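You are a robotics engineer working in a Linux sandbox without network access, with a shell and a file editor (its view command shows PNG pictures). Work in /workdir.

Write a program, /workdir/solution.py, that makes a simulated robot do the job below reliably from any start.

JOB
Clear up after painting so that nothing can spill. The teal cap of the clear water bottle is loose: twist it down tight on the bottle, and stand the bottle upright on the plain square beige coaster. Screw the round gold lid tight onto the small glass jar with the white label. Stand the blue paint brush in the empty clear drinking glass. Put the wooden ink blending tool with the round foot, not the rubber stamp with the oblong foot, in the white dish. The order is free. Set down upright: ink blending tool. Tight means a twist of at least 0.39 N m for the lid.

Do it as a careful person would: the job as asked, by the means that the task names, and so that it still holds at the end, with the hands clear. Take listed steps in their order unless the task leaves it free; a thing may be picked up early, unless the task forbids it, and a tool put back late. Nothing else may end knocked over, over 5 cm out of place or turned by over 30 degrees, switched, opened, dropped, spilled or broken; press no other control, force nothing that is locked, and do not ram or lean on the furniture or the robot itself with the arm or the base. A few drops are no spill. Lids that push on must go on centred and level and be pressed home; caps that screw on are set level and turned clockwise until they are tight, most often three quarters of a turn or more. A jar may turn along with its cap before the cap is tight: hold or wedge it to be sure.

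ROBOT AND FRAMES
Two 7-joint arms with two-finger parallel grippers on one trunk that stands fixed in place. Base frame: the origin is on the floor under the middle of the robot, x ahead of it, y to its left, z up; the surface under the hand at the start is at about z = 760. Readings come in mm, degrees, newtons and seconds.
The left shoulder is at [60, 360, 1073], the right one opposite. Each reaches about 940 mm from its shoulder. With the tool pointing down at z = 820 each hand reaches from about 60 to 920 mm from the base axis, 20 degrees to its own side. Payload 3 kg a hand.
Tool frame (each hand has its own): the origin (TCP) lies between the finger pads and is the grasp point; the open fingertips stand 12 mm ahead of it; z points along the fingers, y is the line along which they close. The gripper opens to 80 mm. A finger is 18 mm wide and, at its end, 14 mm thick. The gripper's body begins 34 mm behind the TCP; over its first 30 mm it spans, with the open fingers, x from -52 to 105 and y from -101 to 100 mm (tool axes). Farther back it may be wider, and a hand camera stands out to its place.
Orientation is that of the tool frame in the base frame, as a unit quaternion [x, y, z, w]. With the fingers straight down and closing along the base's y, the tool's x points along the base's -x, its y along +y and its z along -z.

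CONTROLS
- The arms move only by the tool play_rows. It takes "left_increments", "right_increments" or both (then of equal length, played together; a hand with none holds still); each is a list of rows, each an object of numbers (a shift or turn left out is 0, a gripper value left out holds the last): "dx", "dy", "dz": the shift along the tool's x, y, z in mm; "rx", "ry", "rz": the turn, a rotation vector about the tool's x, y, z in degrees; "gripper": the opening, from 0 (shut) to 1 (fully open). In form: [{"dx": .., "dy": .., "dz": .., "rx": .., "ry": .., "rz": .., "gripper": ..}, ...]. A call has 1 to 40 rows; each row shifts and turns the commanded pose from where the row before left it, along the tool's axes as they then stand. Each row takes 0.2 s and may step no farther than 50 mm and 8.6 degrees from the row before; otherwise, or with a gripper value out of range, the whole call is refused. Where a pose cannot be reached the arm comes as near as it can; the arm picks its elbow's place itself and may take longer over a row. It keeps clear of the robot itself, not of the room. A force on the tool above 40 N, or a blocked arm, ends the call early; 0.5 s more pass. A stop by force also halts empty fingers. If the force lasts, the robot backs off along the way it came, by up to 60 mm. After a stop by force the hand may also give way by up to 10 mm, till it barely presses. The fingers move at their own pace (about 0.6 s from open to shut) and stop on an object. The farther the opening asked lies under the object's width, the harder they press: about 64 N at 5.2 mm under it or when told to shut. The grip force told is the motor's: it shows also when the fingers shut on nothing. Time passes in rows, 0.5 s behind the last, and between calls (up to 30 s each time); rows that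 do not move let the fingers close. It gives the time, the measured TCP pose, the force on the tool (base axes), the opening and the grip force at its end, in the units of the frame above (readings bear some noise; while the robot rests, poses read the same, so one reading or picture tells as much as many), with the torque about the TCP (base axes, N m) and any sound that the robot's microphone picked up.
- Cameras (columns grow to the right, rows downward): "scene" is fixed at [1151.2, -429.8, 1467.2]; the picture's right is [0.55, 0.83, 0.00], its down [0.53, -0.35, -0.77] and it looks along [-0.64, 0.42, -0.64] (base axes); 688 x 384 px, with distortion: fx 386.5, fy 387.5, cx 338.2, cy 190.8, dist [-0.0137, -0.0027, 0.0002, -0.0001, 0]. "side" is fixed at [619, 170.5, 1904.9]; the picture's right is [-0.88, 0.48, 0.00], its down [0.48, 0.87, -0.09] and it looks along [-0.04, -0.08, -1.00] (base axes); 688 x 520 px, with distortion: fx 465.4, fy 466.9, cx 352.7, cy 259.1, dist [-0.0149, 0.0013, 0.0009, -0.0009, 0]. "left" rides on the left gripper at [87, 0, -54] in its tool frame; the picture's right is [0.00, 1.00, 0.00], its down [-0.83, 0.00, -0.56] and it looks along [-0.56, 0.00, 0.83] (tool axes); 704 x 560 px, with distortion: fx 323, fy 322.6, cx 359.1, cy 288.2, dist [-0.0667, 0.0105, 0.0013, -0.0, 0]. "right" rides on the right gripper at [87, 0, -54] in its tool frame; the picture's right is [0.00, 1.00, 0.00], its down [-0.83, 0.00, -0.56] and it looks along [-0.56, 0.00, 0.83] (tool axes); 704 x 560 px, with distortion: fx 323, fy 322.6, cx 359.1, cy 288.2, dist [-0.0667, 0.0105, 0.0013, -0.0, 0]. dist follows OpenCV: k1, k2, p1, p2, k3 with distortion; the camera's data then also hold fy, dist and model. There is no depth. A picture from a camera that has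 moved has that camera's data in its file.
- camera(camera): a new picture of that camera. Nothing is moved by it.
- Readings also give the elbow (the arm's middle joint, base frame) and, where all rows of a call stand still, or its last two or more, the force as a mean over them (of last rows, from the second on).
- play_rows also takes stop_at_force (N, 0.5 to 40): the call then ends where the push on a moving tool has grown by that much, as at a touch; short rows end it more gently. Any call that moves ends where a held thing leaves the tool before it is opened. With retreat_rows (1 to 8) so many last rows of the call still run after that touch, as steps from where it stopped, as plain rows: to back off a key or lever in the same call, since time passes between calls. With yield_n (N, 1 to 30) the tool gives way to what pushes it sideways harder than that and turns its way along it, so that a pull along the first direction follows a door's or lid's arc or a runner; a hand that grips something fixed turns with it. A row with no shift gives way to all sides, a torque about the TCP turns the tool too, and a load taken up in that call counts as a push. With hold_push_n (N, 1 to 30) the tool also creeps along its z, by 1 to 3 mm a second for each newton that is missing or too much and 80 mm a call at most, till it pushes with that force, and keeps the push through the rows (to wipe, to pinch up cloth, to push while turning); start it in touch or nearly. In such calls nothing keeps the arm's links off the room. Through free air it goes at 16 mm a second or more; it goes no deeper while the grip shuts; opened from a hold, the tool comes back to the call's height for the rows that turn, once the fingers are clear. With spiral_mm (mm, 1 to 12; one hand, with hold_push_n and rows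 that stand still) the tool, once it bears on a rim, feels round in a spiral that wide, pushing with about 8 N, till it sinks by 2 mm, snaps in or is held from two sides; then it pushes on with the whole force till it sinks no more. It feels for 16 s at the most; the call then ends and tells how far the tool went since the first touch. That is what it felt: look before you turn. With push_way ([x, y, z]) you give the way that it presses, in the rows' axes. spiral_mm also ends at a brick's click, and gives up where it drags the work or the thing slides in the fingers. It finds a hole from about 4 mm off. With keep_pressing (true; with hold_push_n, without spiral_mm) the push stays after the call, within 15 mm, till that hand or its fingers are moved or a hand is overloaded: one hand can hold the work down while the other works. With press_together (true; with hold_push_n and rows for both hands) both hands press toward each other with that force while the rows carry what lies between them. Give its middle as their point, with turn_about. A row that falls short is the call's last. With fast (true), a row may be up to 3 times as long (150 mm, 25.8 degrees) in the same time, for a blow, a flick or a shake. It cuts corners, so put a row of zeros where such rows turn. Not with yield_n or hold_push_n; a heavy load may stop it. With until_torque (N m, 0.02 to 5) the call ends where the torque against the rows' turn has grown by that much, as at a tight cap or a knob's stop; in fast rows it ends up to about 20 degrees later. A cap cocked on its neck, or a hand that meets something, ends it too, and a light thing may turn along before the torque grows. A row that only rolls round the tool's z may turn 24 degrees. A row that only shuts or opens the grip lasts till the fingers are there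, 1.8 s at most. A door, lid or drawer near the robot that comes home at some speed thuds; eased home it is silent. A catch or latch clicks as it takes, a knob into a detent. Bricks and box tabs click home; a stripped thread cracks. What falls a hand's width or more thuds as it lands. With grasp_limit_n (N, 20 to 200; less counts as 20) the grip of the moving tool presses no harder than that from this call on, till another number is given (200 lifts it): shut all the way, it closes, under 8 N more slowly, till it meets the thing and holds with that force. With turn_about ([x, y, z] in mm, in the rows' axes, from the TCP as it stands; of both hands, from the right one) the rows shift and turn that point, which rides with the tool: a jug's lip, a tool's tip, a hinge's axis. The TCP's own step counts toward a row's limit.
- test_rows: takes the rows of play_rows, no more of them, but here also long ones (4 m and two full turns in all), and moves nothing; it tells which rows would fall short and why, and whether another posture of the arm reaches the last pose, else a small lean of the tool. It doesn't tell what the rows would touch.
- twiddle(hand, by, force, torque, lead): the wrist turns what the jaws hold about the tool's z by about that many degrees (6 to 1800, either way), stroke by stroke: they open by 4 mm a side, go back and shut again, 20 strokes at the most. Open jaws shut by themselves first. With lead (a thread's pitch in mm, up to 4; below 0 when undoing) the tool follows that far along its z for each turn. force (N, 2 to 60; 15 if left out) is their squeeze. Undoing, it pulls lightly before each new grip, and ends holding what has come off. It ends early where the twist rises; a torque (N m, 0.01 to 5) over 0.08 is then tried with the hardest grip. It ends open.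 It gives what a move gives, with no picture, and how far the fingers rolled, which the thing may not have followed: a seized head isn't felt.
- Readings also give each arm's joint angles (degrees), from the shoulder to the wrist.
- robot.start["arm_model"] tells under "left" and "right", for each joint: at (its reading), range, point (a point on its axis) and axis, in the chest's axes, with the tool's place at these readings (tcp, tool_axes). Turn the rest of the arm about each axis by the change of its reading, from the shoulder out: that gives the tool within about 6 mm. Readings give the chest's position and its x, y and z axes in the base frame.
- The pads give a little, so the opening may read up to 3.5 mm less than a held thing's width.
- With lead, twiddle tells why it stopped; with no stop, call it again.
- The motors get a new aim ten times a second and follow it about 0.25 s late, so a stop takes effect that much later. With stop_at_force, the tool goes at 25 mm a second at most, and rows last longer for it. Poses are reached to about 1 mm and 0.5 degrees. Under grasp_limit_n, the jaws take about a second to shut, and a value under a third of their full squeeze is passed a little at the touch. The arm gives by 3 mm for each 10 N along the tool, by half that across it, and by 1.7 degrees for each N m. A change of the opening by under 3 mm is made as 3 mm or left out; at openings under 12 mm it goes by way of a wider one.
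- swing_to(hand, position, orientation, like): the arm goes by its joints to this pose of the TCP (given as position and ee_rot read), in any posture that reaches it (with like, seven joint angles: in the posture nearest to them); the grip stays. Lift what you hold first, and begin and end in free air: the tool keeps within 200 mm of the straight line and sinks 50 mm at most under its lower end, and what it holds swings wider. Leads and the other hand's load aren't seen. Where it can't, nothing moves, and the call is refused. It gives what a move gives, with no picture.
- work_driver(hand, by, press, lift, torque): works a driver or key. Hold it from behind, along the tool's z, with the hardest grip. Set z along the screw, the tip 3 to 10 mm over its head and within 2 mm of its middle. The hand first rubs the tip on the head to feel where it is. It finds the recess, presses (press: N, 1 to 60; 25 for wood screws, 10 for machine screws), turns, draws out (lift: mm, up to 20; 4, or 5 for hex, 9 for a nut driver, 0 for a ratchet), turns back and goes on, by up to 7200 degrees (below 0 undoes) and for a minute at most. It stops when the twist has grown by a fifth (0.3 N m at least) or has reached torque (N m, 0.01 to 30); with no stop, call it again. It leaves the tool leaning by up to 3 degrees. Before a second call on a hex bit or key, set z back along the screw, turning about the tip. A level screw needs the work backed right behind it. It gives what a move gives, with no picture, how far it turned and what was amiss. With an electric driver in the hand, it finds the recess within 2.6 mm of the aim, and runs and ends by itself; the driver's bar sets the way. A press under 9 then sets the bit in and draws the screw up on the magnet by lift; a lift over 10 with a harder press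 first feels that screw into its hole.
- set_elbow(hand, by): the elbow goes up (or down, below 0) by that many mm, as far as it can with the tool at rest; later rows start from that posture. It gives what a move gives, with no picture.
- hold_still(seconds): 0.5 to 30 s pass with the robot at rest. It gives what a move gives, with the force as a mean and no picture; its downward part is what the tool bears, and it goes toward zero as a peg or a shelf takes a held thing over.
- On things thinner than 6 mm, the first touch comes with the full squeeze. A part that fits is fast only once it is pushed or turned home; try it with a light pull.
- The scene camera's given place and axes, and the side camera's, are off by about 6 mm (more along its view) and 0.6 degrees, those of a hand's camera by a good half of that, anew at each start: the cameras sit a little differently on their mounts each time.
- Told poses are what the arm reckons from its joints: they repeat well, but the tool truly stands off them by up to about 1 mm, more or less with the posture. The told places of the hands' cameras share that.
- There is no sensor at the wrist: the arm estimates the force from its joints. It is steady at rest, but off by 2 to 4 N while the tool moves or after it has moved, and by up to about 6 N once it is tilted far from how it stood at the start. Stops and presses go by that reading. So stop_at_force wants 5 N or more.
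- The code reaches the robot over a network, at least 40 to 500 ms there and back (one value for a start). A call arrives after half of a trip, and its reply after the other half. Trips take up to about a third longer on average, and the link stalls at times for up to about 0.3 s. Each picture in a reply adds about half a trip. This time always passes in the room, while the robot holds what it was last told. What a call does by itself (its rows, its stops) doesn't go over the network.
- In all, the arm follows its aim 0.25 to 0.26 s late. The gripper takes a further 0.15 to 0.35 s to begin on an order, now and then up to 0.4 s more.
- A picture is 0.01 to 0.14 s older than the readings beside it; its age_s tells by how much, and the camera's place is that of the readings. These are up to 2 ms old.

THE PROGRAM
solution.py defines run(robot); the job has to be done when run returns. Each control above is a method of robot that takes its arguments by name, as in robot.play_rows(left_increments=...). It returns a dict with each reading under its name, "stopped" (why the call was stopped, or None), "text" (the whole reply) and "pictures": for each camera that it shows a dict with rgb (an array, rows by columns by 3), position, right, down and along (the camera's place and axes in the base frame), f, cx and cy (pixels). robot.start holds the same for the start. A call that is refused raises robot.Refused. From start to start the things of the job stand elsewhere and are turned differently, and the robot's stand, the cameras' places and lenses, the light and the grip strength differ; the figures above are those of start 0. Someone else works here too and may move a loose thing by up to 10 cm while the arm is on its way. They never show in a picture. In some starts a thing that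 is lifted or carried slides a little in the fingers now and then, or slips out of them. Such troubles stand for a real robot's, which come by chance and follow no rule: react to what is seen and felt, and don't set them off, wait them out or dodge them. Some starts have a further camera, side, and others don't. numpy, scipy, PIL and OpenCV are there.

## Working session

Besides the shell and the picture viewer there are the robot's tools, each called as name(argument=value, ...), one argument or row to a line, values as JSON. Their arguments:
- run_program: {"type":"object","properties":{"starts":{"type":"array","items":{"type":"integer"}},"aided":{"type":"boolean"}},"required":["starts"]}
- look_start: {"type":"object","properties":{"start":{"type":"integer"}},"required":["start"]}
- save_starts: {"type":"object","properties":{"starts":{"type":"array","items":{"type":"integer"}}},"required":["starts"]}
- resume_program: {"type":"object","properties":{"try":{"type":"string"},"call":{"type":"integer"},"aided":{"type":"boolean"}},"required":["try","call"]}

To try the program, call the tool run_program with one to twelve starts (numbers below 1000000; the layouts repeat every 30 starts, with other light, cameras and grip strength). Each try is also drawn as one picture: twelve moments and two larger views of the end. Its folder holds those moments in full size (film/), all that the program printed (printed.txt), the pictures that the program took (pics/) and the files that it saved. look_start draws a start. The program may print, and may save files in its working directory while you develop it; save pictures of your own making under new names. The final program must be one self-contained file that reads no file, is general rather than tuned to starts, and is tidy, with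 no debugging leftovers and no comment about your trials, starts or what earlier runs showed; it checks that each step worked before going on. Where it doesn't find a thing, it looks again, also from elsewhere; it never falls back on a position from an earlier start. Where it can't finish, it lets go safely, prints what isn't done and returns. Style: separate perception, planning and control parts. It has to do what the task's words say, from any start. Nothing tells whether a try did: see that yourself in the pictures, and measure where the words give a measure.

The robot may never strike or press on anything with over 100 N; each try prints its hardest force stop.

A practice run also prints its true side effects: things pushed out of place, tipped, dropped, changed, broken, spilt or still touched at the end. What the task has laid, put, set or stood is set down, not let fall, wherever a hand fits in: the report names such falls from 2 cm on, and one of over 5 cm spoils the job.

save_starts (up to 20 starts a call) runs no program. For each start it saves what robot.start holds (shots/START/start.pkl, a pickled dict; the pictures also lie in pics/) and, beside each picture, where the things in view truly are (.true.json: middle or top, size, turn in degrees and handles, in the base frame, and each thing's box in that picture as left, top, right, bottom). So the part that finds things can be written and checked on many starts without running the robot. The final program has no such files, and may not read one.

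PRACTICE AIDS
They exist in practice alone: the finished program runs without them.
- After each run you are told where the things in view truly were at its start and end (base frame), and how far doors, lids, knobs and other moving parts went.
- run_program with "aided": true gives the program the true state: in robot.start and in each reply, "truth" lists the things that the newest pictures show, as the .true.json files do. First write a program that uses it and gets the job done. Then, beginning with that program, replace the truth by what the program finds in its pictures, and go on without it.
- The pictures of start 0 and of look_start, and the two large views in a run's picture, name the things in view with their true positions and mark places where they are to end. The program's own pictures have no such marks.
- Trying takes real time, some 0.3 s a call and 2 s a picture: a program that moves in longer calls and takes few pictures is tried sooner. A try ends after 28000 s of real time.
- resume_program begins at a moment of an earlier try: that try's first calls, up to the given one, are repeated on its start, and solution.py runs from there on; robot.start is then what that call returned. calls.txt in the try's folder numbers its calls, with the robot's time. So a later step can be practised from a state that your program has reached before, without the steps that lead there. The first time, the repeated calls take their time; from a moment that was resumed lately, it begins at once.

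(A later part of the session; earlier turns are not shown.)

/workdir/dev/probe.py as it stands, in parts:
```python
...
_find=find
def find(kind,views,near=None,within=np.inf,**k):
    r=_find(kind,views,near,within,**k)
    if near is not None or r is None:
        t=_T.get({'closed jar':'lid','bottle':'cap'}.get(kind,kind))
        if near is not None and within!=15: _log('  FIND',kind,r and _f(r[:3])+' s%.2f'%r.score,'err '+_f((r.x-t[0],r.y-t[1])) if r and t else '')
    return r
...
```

```bash
cd /workdir && grep -n "^def find" src/b_perception.py && sed -i 's/^def find(kind,views,near=None,within=np.inf,\*\*k):/def find(kind,views,near=None,within=np.inf,*a,**k):/; s/r=_find(kind,views,near,within,\*\*k)/r=_find(kind,views,near,within,*a,**k)/' dev/probe.py && dev/build.sh dev && cat src/a_head.py src/b_perception.py
```

```text
432:def find(kind, views, near=None, within=np.inf, away_from=()):
466:def find_all(views, earlier):
1748 solution.py
"""Clear up after painting, with two arms.

The program has three parts. Perception finds the things in the pictures of the
hand cameras. Planning picks hands, grasps and ways that the arms reach and that
keep clear of everything else. Control carries the plans out and checks each step.
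Lengths are in mm, angles in degrees, places in the base frame.
"""
import contextlib
import copy
import itertools
from collections import Counter, namedtuple

import cv2
import numpy as np
from scipy import ndimage
from scipy.spatial.transform import Rotation

TABLE = 760.0
UP = np.array([0.0, 0.0, 1.0])
HANDS = ("left", "right")
OTHER = {"left": "right", "right": "left"}


def heading(angle):
    """Level unit vector(s) at the given angle(s) from the base's x."""
    angle = np.radians(angle)
    return np.stack([np.cos(angle), np.sin(angle), np.zeros_like(angle)], -1)


def unit(vector):
    return vector / np.linalg.norm(vector, axis=-1, keepdims=True)


def apart(a, b):
    """Level distance between two places."""
    return float(np.hypot(a[0] - b[0], a[1] - b[1]))


def combinations(*values):
    """Every combination of the values, one to a row."""
    return np.array(list(itertools.product(*values)), float)


# ======================================================================================
# Perception
# ======================================================================================

Sighting = namedtuple("Sighting", "x y yaw score")

# A cue is a contrast that a thing shows along a line of points (in its own frame).
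# "step": the channel is higher inside; "edge": it differs; "ridge": it peaks on the line.
Cue = namedtuple("Cue", "form channel contrast points normals weight width", defaults=(1.0, 0.0))

# Where `mark` lights up over `patch`, seen at `height`, the cues of the thing are tried.
# Their score has to reach `least`; the weakest cue makes up the share `strictness` of it.
Look = namedtuple("Look", "mark height patch yaws cues least strictness", defaults=(0.25,))

# A thing as one view has it: its cues from there, the size of a pixel on it, and how much that view counts.
Aspect = namedtuple("Aspect", "view cues pixel weight")

AREA = ((330.0, 930.0), (-640.0, 720.0))
MAP_CELL = 4.0
CHANNEL_STEP = np.float32(1 / 4096)

# Outline of a black finger pad as its hand's camera sees it (tool frame, y from the pad's face).
PAD = np.array([(6.4, -0.1, 12), (6.4, 10.8, 12), (7.5, 9.9, -3.8), (-8.5, 8.4, -4.9),
                (-8.5, 0.1, -4.8), (-8.5, 0.2, 1.4), (-8.5, 1.9, 4.1), (-8.5, 0, 6.7),
                (-7.7, 0.5, 12), (-2.4, -0.1, 12), (0.5, 1.1, 12), (3.4, -0.1, 12)])


def ramp(values, low, high):
    return np.clip((values - low) / (high - low), 0.0, 1.0)


def mean_seen(values, axis, prior=0.0):
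    """Mean over what was seen (not NaN); `prior` zeros are counted in."""
    count = np.isfinite(values).sum(axis)
    return np.nansum(values, axis) / np.maximum(count + prior, 1e-6)


def packed(**channels):
    """Channels of a picture as whole numbers of CHANNEL_STEP, to save memory."""
    return {name: np.rint(channel / CHANNEL_STEP).astype(np.int16) for name, channel in channels.items()}


class View:
    """One picture of a hand camera, with the tool's pose and opening at that time."""

    def __init__(self, hand, picture, tcp, axes, opening):
        self.hand, self.picture, self.tcp, self.axes, self.opening = hand, picture, tcp, axes, opening
        self.eye = np.array(picture["position"], float)
        self.frame = np.array([picture["right"], picture["down"], picture["along"]], float)
        log = np.log(cv2.GaussianBlur(picture["rgb"].astype(np.float32), (0, 0), 0.7) + 5.0)
        self.channels = packed(light=log.mean(-1), red=log[..., 0] - log[..., 1], blue=log[..., 2] - log[..., 1])
        self.hidden = np.zeros(log.shape[:2], np.uint8)

    def pixels(self, points):
        """Columns and rows of points; far outside the picture where they are not in sight."""
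        cam = self.picture
        x, y, z = np.moveaxis(((points - self.eye) @ self.frame.T).astype(np.float32), -1, 0)
        ahead = z > 5.0
        x, y = x / np.where(ahead, z, 1e4), y / np.where(ahead, z, 1e4)
        k1, k2, p1, p2, k3 = (float(k) for k in cam.get("dist", np.zeros(5)))
        r2 = x * x + y * y
        radial = 1 + r2 * (k1 + r2 * (k2 + r2 * k3))
        u = cam["cx"] + cam["f"] * (x * radial + 2 * p1 * x * y + p2 * (r2 + 2 * x * x))
        v = cam["cy"] + cam.get("fy", cam["f"]) * (y * radial + p1 * (r2 + 2 * y * y) + 2 * p2 * x * y)
        return np.where(ahead, u, -1e4).clip(-1e4, 1e4), np.where(ahead, v, -1e4).clip(-1e4, 1e4)

    def sample(self, channel, points):
        """The channel at the points; NaN where they are hidden or out of the picture."""
        u, v = (a.reshape(-1, a.shape[-1]).astype(np.float32) for a in self.pixels(points))
        values = cv2.remap(self.channels[channel], u, v, cv2.INTER_LINEAR) * CHANNEL_STEP
        values[cv2.remap(self.hidden, u, v, cv2.INTER_LINEAR, borderValue=255) > 0] = np.nan
        return values.reshape(points.shape[:-1])

    def developed(self, mount, table_colour):
        """The view with the camera's place and colour cast corrected, and the hand blanked out."""
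        light, red, blue = (self.channels[name] * CHANNEL_STEP for name in ("light", "red", "blue"))
        red, blue = red - table_colour[0], blue - table_colour[1]
        lit = ramp(light + np.maximum(np.abs(red), np.abs(blue)) / 2, 2.7, 3.2)
        smooth = cv2.GaussianBlur(light, (0, 0), 1.0)
        slope = np.hypot(*np.gradient(smooth))
        groove = cv2.morphologyEx(light, cv2.MORPH_BLACKHAT, np.ones((9, 9), np.uint8))
        crest = cv2.morphologyEx(light, cv2.MORPH_TOPHAT, np.ones((13, 13), np.uint8))
        gold = ramp(-blue, 0.1, 1.0) * ramp(red, -0.2, 0.0) * lit
        view = copy.copy(self)
        view.eye = self.eye + self.axes @ mount
        view.channels = packed(
            light=light, dark=-light, red=red, blue=blue,
            teal=ramp(-red, 0.3, 1.1) * ramp(blue, -0.2, 0.0) * lit,
            gold=cv2.morphologyEx(gold, cv2.MORPH_CLOSE, np.ones((1, 5), np.uint8)),
            warm=ramp(red - 0.3 * blue, 0.0, 0.5) * ramp(-blue, -0.1, 0.05) * lit,
            navy=ramp(blue - red, 0.3, 0.8) * ramp(blue, 0.4, 0.6),
            pale=ramp(blue, 0.1, 0.3) * lit,
            groove=ramp(groove, 0.06, 0.3) * lit,
            crest=ramp(crest, 0.06, 0.3) * lit,
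            bare=(np.abs(red - 0.04) < 0.16) & (np.abs(blue + 0.15) < 0.28) & (light > 3.4) & (slope < 0.06),
            bulky=(np.abs(red) > 0.55) | (blue < -0.6) | (light < 3.2),
            border=ramp(slope, 0.015, 0.06))
        half = self.opening / 2
        finger = np.vstack([combinations((-11, 10), (half - 2, half + 17), (13, -7)),
                            combinations((-13, 13), (half, half + 29), (-22, -34))])
        palm = combinations((-20, 21), np.linspace(-100, 100, 9), (-33,))
        return view.without([self.tcp + part @ self.axes.T for part in (finger, finger * (1, -1, 1), palm)])

    def over(self, support):
        """The same view, for things that stand on a support of this height."""
        view = copy.copy(self)
        view.eye = self.eye - support * UP
        return view

    def without(self, bodies):
        """The same view, with what these convex point sets hide blanked out."""
        view = copy.copy(self)
        view.hidden = self.hidden.copy()
        for body in bodies:
            corners = np.stack(self.pixels(body), -1)
            corners = corners[corners[:, 0] > -1e4]
            if len(corners) > 2:
                cv2.fillConvexPoly(view.hidden, cv2.convexHull(corners.astype(np.int32)), 255)
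        return view


def climb(score, start, steps, rounds):
    """Coarse-to-fine grid search; `score` gets the trials and the present share of the steps."""
    best = np.array(start, float)
    pattern = combinations(*[np.arange(-2, 3) * step if step else (0,) for step in steps])
    for level in range(rounds):
        trials = best + pattern / 2 ** level
        best = trials[np.argmax(score(trials, 0.5 ** level))]
    return best


def camera_mount(views):
    """How far a hand's camera sits from its told place (tool frame), from its own finger pads."""
    shares = np.linspace(0.15, 0.85, 4)[:, None, None]
    sides = np.roll(PAD, -1, 0) - PAD
    weights = np.tile(np.linalg.norm(sides, axis=1), len(shares))

    def score(shifts, share):
        total = 0.0
        for view, mirror in itertools.product(views, ((1, 1, 1), (1, -1, 1))):
            points = PAD + shares * sides + (0, view.opening / 2, 0)
            outward = unit(np.cross(sides, points - (view.eye - view.tcp) @ view.axes))
            light = []
            for way in (1, -1):
                probes = ((points + way * max(3 * share, 0.5) * outward) * mirror).reshape(-1, 3)
                light.append(view.sample("light", view.tcp + (probes - shifts[:, None]) @ view.axes.T))
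            total = total + np.nan_to_num(np.tanh((np.exp(light[0]) - np.exp(light[1])) / 60)) @ weights
        return total

    coarse = combinations(*[np.arange(-12, 13, 2)] * 3)
    return climb(lambda shifts, share: score(shifts, share / 2),
                 coarse[np.argmax(score(coarse, 0.6))], (1, 1, 1), 5)


def level_grid(bounds, cell, height):
    xs, ys = (np.arange(low, high, cell) for low, high in bounds)
    return np.stack(np.broadcast_arrays(xs[:, None], ys[None], TABLE + height), -1)


def table_colour(views):
    """The table's red and blue shares in one camera's pictures."""
    grid = level_grid(((480, 760), (-550, 600)), 8, 0)
    return [float(np.nanmedian([view.sample(channel, grid) for view in views]))
            for channel in ("red", "blue")]


def circle(radius, height, count=48):
    normals = heading(np.arange(count) * 360 / count)
    return normals * radius + UP * height, normals


def oblong(length, width, height, corner=4.0):
    """The four sides of a level rectangle, each as points and outward normals."""
    sides = []
    for angle, reach, span in ((0, length, width), (90, width, length),
                               (180, length, width), (270, width, length)):
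        along = np.linspace(corner - span / 2, span / 2 - corner, 12)[:, None]
        normals = np.tile(heading(angle), (12, 1))
        sides.append((normals * reach / 2 + along * heading(angle + 90) + UP * height, normals))
    return sides


def silhouette(profile, eye):
    """Outline of a turned shape, given as (height, radius) pairs, as seen from the eye."""
    known = np.array(profile, float)
    heights = np.linspace(known[0, 0], known[-1, 0], int(np.ptp(known[:, 0]) / 3) + 2)
    radii = np.interp(heights, *known.T)
    points, normals = (np.vstack(part) for part in zip(*map(circle, radii, heights)))
    rays = points - eye
    crossings = eye[:2] + rays[:, None, :2] * ((heights - eye[2]) / rays[:, 2:])[..., None]
    outer = (np.linalg.norm(crossings, axis=-1) > radii - 0.05).all(1)
    return points[outer], normals[outer]


def flanks(profile, eye, axis):
    """Both sides of a turned shape that lies along an axis, as seen from the eye."""
    known = np.array(profile, float)
    heights = np.linspace(known[0, 0], known[-1, 0], 20)[:, None]
    middles, radii = axis.foot + heights * axis.way, np.interp(heights, *known.T)
    across = unit(np.cross(axis.way, middles - eye))
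    return np.vstack([middles + radii * across, middles - radii * across]), np.vstack([across, -across])


def stroke(start, end, height, count):
    """A line along a thing's own x, with normals across it."""
    points = np.linspace((start, 0, height), (end, 0, height), count)
    return points, np.tile(heading(90), (count, 1))


def disc_patch(radius):
    points = combinations(*[np.arange(-radius, radius + 1, 2)] * 2)
    return points[np.hypot(*points.T) <= radius]


def box_patch(length, width):
    return combinations(np.arange(-length / 2, length / 2 + 1, 2), np.arange(-width / 2, width / 2 + 1, 2))


def frame_patch(length, width):
    points = box_patch(length, width)
    return points[(np.abs(points) > (length / 2 - 1.5, width / 2 - 1.5)).any(1)]


TOOL_PROFILE = ((10, 17), (16, 17), (21, 9), (58, 11), (70, 6.5))
# Of things that lie along their own x: the middle of the foot, and the way from there to the top.
Axis = namedtuple("Axis", "foot way")
LYING = {"brush": Axis(np.array([-100.0, 0, 4.3]), heading(0)),
         "fallen tool": Axis(np.array([-35.0, 0, 18.5]), np.array([0.99, 0, -0.13])),
         "fallen bottle": Axis(np.array([-87.0, 0, 28.0]), heading(0))}
BOTTLE_HULL = np.vstack([circle(radius, height, 16)[0] for height, radius in ((0, 31), (125, 31), (180, 19))])


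def bottle_cues(eye):
    return [Cue("step", "teal", 0.5, *silhouette(((151, 16), (172, 16)), eye))]


def lid_cues(eye):
    return [Cue("step", "gold", 0.5, *silhouette(((0, 23.5), (14.5, 23.5)), eye))]


def closed_jar_cues(eye):
    return [Cue("step", "gold", 0.4, *silhouette(((77, 23.5), (91.5, 23.5)), eye))]


def jar_cues(eye):
    return [Cue("ridge", "warm", 0.4, *circle(22.3, 70), width=2.0)]


def tool_cues(eye):
    return [Cue("step", "warm", 0.4, *silhouette(TOOL_PROFILE, eye))]


def fallen_tool_cues(eye):
    """From an end, four stretches of the wood's outline; from the side, its foot, shaft, foam and top."""
    axis = LYING["fallen tool"]
    if abs(unit(eye) @ axis.way) > 0.55:
        frame = np.array([np.cross(heading(90), axis.way), heading(90), axis.way])
        outline = np.array(silhouette(TOOL_PROFILE, frame @ (eye - axis.foot))) @ frame
        return [Cue("step", "warm", 0.4, axis.foot + points, normals)
                for points, normals in np.array_split(outline, 4, 1)]
    return [Cue("step", "warm", 0.4, *flanks(TOOL_PROFILE[:2], eye, axis)),
            Cue("step", "warm", 0.4, *flanks(TOOL_PROFILE[2:], eye, axis), weight=2.0),
            Cue("step", "blue", 0.2, *flanks(((1, 17), (7, 17)), eye, axis), width=1.0),
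            Cue("step", "warm", 0.4, (axis.foot + 72 * axis.way)[None], axis.way[None], width=1.0)]


def fallen_bottle_cues(eye):
    axis = LYING["fallen bottle"]
    return [Cue("step", "teal", 0.5, *flanks(((157, 16), (173, 16)), eye, axis)),
            Cue("step", "blue", 0.2, *flanks(((5, 28), (112, 28), (140, 16)), eye, axis), width=2.0)]


def stamp_cues(eye):
    return ([Cue("step", "warm", 0.4, *side) for side in oblong(52, 32, 14)]
            + [Cue("step", "red", 0.2, *silhouette(((44, 11), (53, 15), (63, 10)), eye), weight=2.0)])


def glass_cues(eye):
    return [Cue("ridge", "dark", 0.12, *circle(34.3, 99.5, 72), width=2.0)]


def coaster_cues(eye):
    return [Cue("edge", "light", 0.15, *side) for side in oblong(90, 90, 4)]


def dish_cues(eye):
    rim = oblong(127, 92, 32, 14)
    wall = [np.vstack(part) for part in zip(*oblong(130, 95, 30, 14))]
    return ([Cue("ridge", "light", 0.15, *side, width=1.5) for side in rim]
            + [Cue("step", "dark", 0.4, points - 2 * normals, normals) for points, normals in rim]
            + [Cue("step", "blue", 0.15, *wall, weight=2.0, width=4.0)])


def brush_cues(eye):
    """The brush lies along its own x: a tapered blue handle, then a ferrule, then the bristles."""
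    ends = np.array([[-100.0, 0, 3], [50.0, 0, 8]]), heading([180.0, 0.0])
    return [Cue("ridge", "blue", 0.4, *stroke(-92, 42, 4, 24), weight=4.0, width=4.5),
            Cue("step", "blue", 0.4, *flanks(((8, 2.2), (95, 4.2), (142, 4.0)), eye, LYING["brush"]), weight=4.0),
            Cue("ridge", "red", 0.12, *stroke(82, 92, 5, 5), weight=2.0, width=4.5),
            Cue("step", "blue", 0.5, *ends, weight=3.0, width=2.0)]


LOOKS = {
    "bottle": Look("teal", 168, disc_patch(14), (0,), bottle_cues, 0.45),
    "lid": Look("gold", 12, disc_patch(22), (0,), lid_cues, 0.5),
    "closed jar": Look("gold", 88, disc_patch(22), (0,), closed_jar_cues, 0.5),
    "jar": Look("warm", 70, circle(22.3, 0)[0][:, :2], (0,), jar_cues, 0.4),
    "tool": Look("warm", 55, disc_patch(8), (0,), tool_cues, 0.4),
    "stamp": Look("warm", 14, box_patch(48, 28), range(0, 180, 15), stamp_cues, 0.3),
    "glass": Look("groove", 99.5, circle(34.3, 0, 120)[0][:, :2], (0,), glass_cues, 0.4),
    "coaster": Look("border", 4, frame_patch(90, 90), range(0, 90, 5), coaster_cues, 0.55, 0.6),
    "dish": Look("crest", 32, frame_patch(127, 92), range(0, 180, 4), dish_cues, 0.4),
    "brush": Look("navy", 4, stroke(-96, 46, 0, 72)[0][:, :2], range(0, 360, 3), brush_cues, 0.5),
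    "fallen tool": Look("warm", 18, box_patch(56, 16) + (4, 0), range(0, 180, 12), fallen_tool_cues, 0.42),
    "fallen bottle": Look("pale", 28, box_patch(130, 46) - (20, 0), range(0, 180, 6), fallen_bottle_cues, 0.5, 0.6),
}


def placed(points, poses):
    """A thing's own points at each pose (x, y, yaw) on the table."""
    forward, leftward = heading(poses[:, 2])[:, None], heading(poses[:, 2] + 90)[:, None]
    origins = poses[:, None] * (1, 1, 0) + UP * TABLE
    return origins + points[:, :1] * forward + points[:, 1:2] * leftward + points[:, 2:] * UP


def cue_response(view, cue, place, reach):
    """How well each point of a cue shows, up to 1; `place` takes own points into the room."""
    inner, outer = (view.sample(cue.channel, place(cue.points + way * (reach + cue.width) * cue.normals))
                    for way in (-1, 1))
    if cue.form == "step":
        return np.tanh((inner - outer) / cue.contrast)
    middle = view.sample(cue.channel, place(cue.points))
    if cue.form == "ridge":
        return np.tanh((middle - np.maximum(inner, outer)) / cue.contrast).clip(-0.2)
    deeper = view.sample(cue.channel, place(cue.points - (reach + 8) * cue.normals))
    change = np.maximum(np.abs(inner - outer), inner - middle)
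    return np.tanh(change / cue.contrast) * np.exp(-np.abs(inner - deeper) / cue.contrast / 2)


def evidence(aspects, poses, share):
    """For each cue and pose: how well the cue shows in the aspects, and how much of it is in sight."""
    total = 0.0
    for view, cues, pixel, weight in aspects:
        reach = max(4 * share, 1.5 * pixel)
        responses = [cue_response(view, cue, lambda points: placed(points, poses), reach) for cue in cues]
        total = total + weight * np.array([[np.nan_to_num(response).mean(1) for response in responses],
                                           [np.isfinite(response).mean(1) for response in responses]])
    return total


def fit(look, views, guess):
    """The pose near the guess at which the thing's cues show best in the nearest views."""
    foot = np.array([guess[0], guess[1], TABLE])
    axes = np.array([heading(guess[2]), heading(guess[2] + 90), UP])
    middle, enough = foot + UP * look.height, 0.55 * min(len(views), 2)
    views = [view for view in views if np.isfinite(view.sample("light", middle + look.patch @ axes[:2])).any()]
    pixels = [np.linalg.norm(view.eye - middle) / view.picture["f"] for view in views]
    aspects = [Aspect(views[i], look.cues(axes @ (views[i].eye - foot)), pixels[i], (min(pixels) / pixels[i]) ** 2)
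               for i in np.argsort(pixels)[:4]]
    if not aspects:
        return Sighting(*guess, 0.0)
    weights = np.array([cue.weight for cue in aspects[0].cues])
    steps = np.array([2.5, 2.5, 0 if len(look.yaws) == 1 else look.yaws[1] / 3])

    def score(sums, shown):
        worst = np.where(shown > 0.4, sums / np.maximum(shown, 0.4), 0.7).min(0)
        mean = weights @ sums / np.maximum(weights @ shown, enough * weights.sum())
        return mean - look.strictness * np.maximum(mean - worst, 0)

    def improved(aspects, pose, scale, rounds):
        return climb(lambda poses, share: score(*evidence(aspects, poses, scale * share)), pose, scale * steps, rounds)

    # The two cameras disagree by a few millimetres, so each makes the fine fit by itself.
    rough = improved(aspects, improved(aspects, guess, 1.0, 1), 1.0, 1)
    cameras = list(filter(None, ([aspect for aspect in aspects if aspect.view.hand == hand] for hand in HANDS)))
    poses = [improved(own, rough, 0.5, 4) for own in cameras]
    found = np.array([evidence(own, pose[None], 0.4) for own, pose in zip(cameras, poses)])
    trust = (found[:, 0, :, 0] @ weights).clip(1e-3)
    return Sighting(*np.average(poses, 0, trust), float(score(*found.sum(0))[0]))


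def guesses(look, views, bounds, count):
    """The poses within the bounds at which the thing's mark covers its patch best.

    It counts against a pose if the mark also shows inside a ring, or beside an oblong patch.
    """
    radii = np.linalg.norm(look.patch, axis=1)
    cell, half = 2.0, int(radii.max() / 2) + 7
    grid = level_grid([(low - half * cell, high + half * cell) for low, high in bounds], cell, look.height)
    marks = mean_seen(np.array([view.sample(look.mark, grid) for view in views]), 0, 0.5).astype(np.float32)
    cover, yaws = np.full_like(marks, -1.0), np.zeros_like(marks)
    for yaw in look.yaws:
        cells = np.rint(placed(np.pad(look.patch, ((0, 0), (0, 1))), np.array([[0, 0, yaw]]))[0, :, :2] / cell)
        kernel = np.zeros((2 * half + 1,) * 2, np.float32)
        kernel[tuple(cells.astype(int).T + half)] = 1
        kernel /= kernel.sum()
        if radii.min() > 10:
            hollow = np.zeros_like(kernel)
            hollow[tuple(np.rint(0.75 * cells).astype(int).T + half)] = 1
            kernel -= 0.7 * hollow / hollow.sum()
        elif len(look.yaws) > 1:
            halo = np.abs(ndimage.distance_transform_edt(kernel == 0) - 5) < 1
            kernel -= 0.9 * halo / halo.sum()
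        trial = cv2.filter2D(marks, -1, kernel)
        yaws[trial > cover] = yaw
        cover = np.maximum(cover, trial)
    grid, yaws, cover = (part[half:-half, half:-half] for part in (grid, yaws, cv2.GaussianBlur(cover, (0, 0), 0.8)))
    found = []
    for _ in range(count):
        i, j = np.unravel_index(np.argmax(cover), cover.shape)
        if cover[i, j] < 0.06:
            break
        found.append((grid[i, j, 0], grid[i, j, 1], float(yaws[i, j])))
        cover[max(i - 7, 0):i + 8, max(j - 7, 0):j + 8] = 0
    return found


def sightings(kind, views, near=None, within=np.inf):
    """Places where a thing of this kind may be, the likeliest first."""
    look = LOOKS[kind]
    bounds = AREA if near is None else [(near[axis] - within, near[axis] + within) for axis in (0, 1)]
    poses = guesses(look, views, bounds, 8)
    if near is not None:
        poses.insert(0, near[:3])
    if kind in LYING:
        middle = look.patch[:, 0].mean()
        poses += [(*((x, y) + 2 * middle * heading(yaw)[:2]), yaw + 180) for x, y, yaw in poses]
    fits = [fit(look, views, guess) for guess in poses]
    return sorted(fits, key=lambda sighting: -sighting.score)


def find(kind, views, near=None, within=np.inf, away_from=()):
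    """The best sighting that is good enough and not at one of the given places, or None.

    Less is asked of a thing that is expected within a small area.
    """
    least = LOOKS[kind].least * (0.75 if within < 30 else 1.0)
    for sighting in sightings(kind, views, near, within):
        if (sighting.score >= least and apart(sighting, near or sighting) <= within
                and all(apart(sighting, place) > 28 for place in away_from)):
            return sighting
    return None


def lid_sag(view, underside):
    """How far the lid in the hand hangs below the place where its underside should be."""
    sags, cue = np.arange(-1, 11, 0.5), lid_cues(view.eye - underside)[0]
    shown = cue_response(view, cue, lambda points: underside - sags[:, None, None] * UP + points, 1.0)
    return float(sags[np.argmax(mean_seen(shown, 1))])


def brush_stands_in(glass, views):
    """Whether a blue handle runs from the floor of the glass out over its rim."""
    middle = np.array([glass.x, glass.y, TABLE])
    feet = middle + np.vstack([circle(radius, 11, count)[0] for radius, count in ((0, 1), (12, 8), (24, 16))])
    ways = unit(middle + circle(29, 100, 48)[0][:, None] - feet)
    lines = (feet[:, None] + ways[:, :, None] * np.linspace(50, 145, 16)[:, None]).reshape(-1, 16, 3)
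    shown = []
    for view in sorted(views, key=lambda view: apart(view.eye, glass))[:3]:
        across = unit(np.cross(ways.reshape(-1, 1, 3), lines - view.eye))
        cue = Cue("ridge", "blue", 0.4, lines, across, width=4.0)
        shown.append(np.nan_to_num(cue_response(view, cue, lambda points: points, 4.0)).mean(1))
    return np.mean(shown, 0).max() > 0.3


def find_all(views, earlier):
    """Sightings of all the things that the views show, given the earlier ones."""
    def search(kind, views=views, away_from=()):
        anywhere = find(kind, views, away_from=away_from)
        again = kind in earlier and find(kind, views, earlier[kind], 15.0, away_from)
        return again if again and not (anywhere and anywhere.score > 1.3 * again.score) else anywhere

    found = {kind: search(kind) for kind in ("bottle", "brush", "closed jar", "glass", "dish")}
    bottles = placed(BOTTLE_HULL, np.array([found["bottle"][:3]])) if found["bottle"] else []
    found["coaster"] = search("coaster", [view.without(bottles) for view in views])
    if found["closed jar"] is None:
        found["jar"], found["lid"] = search("jar"), search("lid")
    gold = [found[kind] for kind in ("closed jar", "jar", "lid") if found.get(kind)]
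    found["stamp"] = search("stamp", away_from=gold)
    others = gold + [found["stamp"]] * bool(found["stamp"])
    found["tool"] = search("tool", away_from=others)
    for kind in ("tool", "bottle"):
        upright = found[kind].score if found[kind] else 0.0
        fallen = find(f"fallen {kind}", views, away_from=others) if upright < 0.6 else None
        if fallen and fallen.score > upright:
            found[kind], found[f"fallen {kind}"] = None, fallen
    if found["glass"] and brush_stands_in(found["glass"], views):
        found["brush"], found["standing brush"] = None, found["glass"]
    return {kind: sighting for kind, sighting in found.items() if sighting}


def missing(things):
    """Whether a thing of the job is not among the sightings."""
    wanted = (("bottle", "fallen bottle"), ("tool", "fallen tool"), ("coaster",), ("dish",), ("glass",),
              ("brush", "standing brush"), ("jar", "closed jar"), ("lid", "closed jar"))
    return not all(things.keys() & kinds for kinds in wanted)


def table_map(views):
    """Over a grid on the table: where it is bare, where covered, and where by something bulky."""
    grid = level_grid(AREA, MAP_CELL, 0)
    bare = np.any([view.sample("bare", grid) > 0.5 for view in views], 0)
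    regions = ndimage.label(ndimage.binary_opening(ndimage.median_filter(bare, 3), iterations=2))[0]
    bare = (regions > 0) & (np.bincount(regions.ravel())[regions] * MAP_CELL ** 2 > 100 ** 2)
    covered = ndimage.binary_opening(np.maximum.accumulate(bare, axis=0) & ~bare, iterations=2)
    bulky = mean_seen(np.array([view.sample("bulky", grid + 15 * UP) for view in views]), 0) > 0.6
    return grid, bare, covered, ndimage.binary_opening(covered & bulky)
```

run_program(
  starts=[100],
  aided=true,
)

```text
start 100: the program ran to its end; ended at 520 s after 217 calls; force stops 0; side effects: none; picture: runs/021_start100/film.png
truly, at the start (base frame, mm): water bottle middle [611.0, 36.0, 844.0], turned -141.0 degrees; chipboard blank middle [498.0, 118.0, 762.0], turned 94.0 degrees; clip jar middle [477.0, -56.0, 804.0], turned 7.0 degrees; paint brush middle [664.0, -266.0, 764.0], turned -30.0 degrees; water jar top [576.0, 276.0, 769.0], turned -151.0 degrees; ink blending tool middle [710.0, -28.0, 795.0], turned -46.0 degrees; sponge dish middle [597.0, 522.0, 776.0], turned 178.0 degrees; brush water glass middle [576.0, 276.0, 810.0], turned -151.0 degrees; lid middle [611.0, 36.0, 926.0], turned -141.0 degrees; ink pad lid middle [790.0, 270.0, 776.0], turned -90.0 degrees; ink pad middle [790.0, 270.0, 768.0], turned -90.0 degrees; sponge middle [745.0, 445.0, 776.0]; ink pad lid middle [790.0, 160.0, 776.0], turned -90.0 degrees; ink pad middle [790.0, 160.0, 768.0], turned -90.0 degrees; lid middle [570.0, -170.0, 767.0], turned -90.0 degrees; rubber stamp middle [790.0, 60.0, 792.0], turned -90.0 degrees
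truly, at the end (base frame, mm): water bottle middle [499.0, 119.0, 848.0], turned -155.0 degrees; chipboard blank middle [498.0, 118.0, 762.0], turned 94.0 degrees; clip jar middle [477.0, -54.0, 804.0], turned 2.0 degrees; paint brush middle [601.0, 278.0, 857.0], turned -171.0 degrees; water jar top [576.0, 276.0, 769.0], turned -151.0 degrees; ink blending tool middle [596.0, 522.0, 799.0], turned -47.0 degrees; sponge dish middle [597.0, 522.0, 776.0], turned 178.0 degrees; lid middle [499.0, 119.0, 927.0], turned -65.0 degrees; lid middle [477.0, -54.0, 844.0], turned 46.0 degrees; sponge middle [745.0, 445.0, 776.0]; brush water glass middle [576.0, 276.0, 810.0], turned -151.0 degrees; label print button middle [862.0, 540.0, 822.0], slid to -0.0 (shut 0.0, open 2.0); rubber stamp middle [790.0, 60.0, 792.0], turned -90.0 degrees; ink pad lid middle [790.0, 270.0, 776.0], turned -90.0 degrees; label printer middle [868.0, 540.0, 790.0], turned -90.0 degrees; ink pad lid middle [790.0, 160.0, 776.0], turned -90.0 degrees
truly, parts that move: label print button slides from 0 (shut) to 2 (open) mm: -0 at the start, -0 to -0 on the way, -0 at the end; top desk drawer slides from 0 (shut) to 400 (open) mm: 0 at the start, 0 to 0 on the way, 0 at the end
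The cap of the bottle took a twist of 1.09 N m.
The cap of the closed jar took a twist of 0.81 N m.
The job is done.
```

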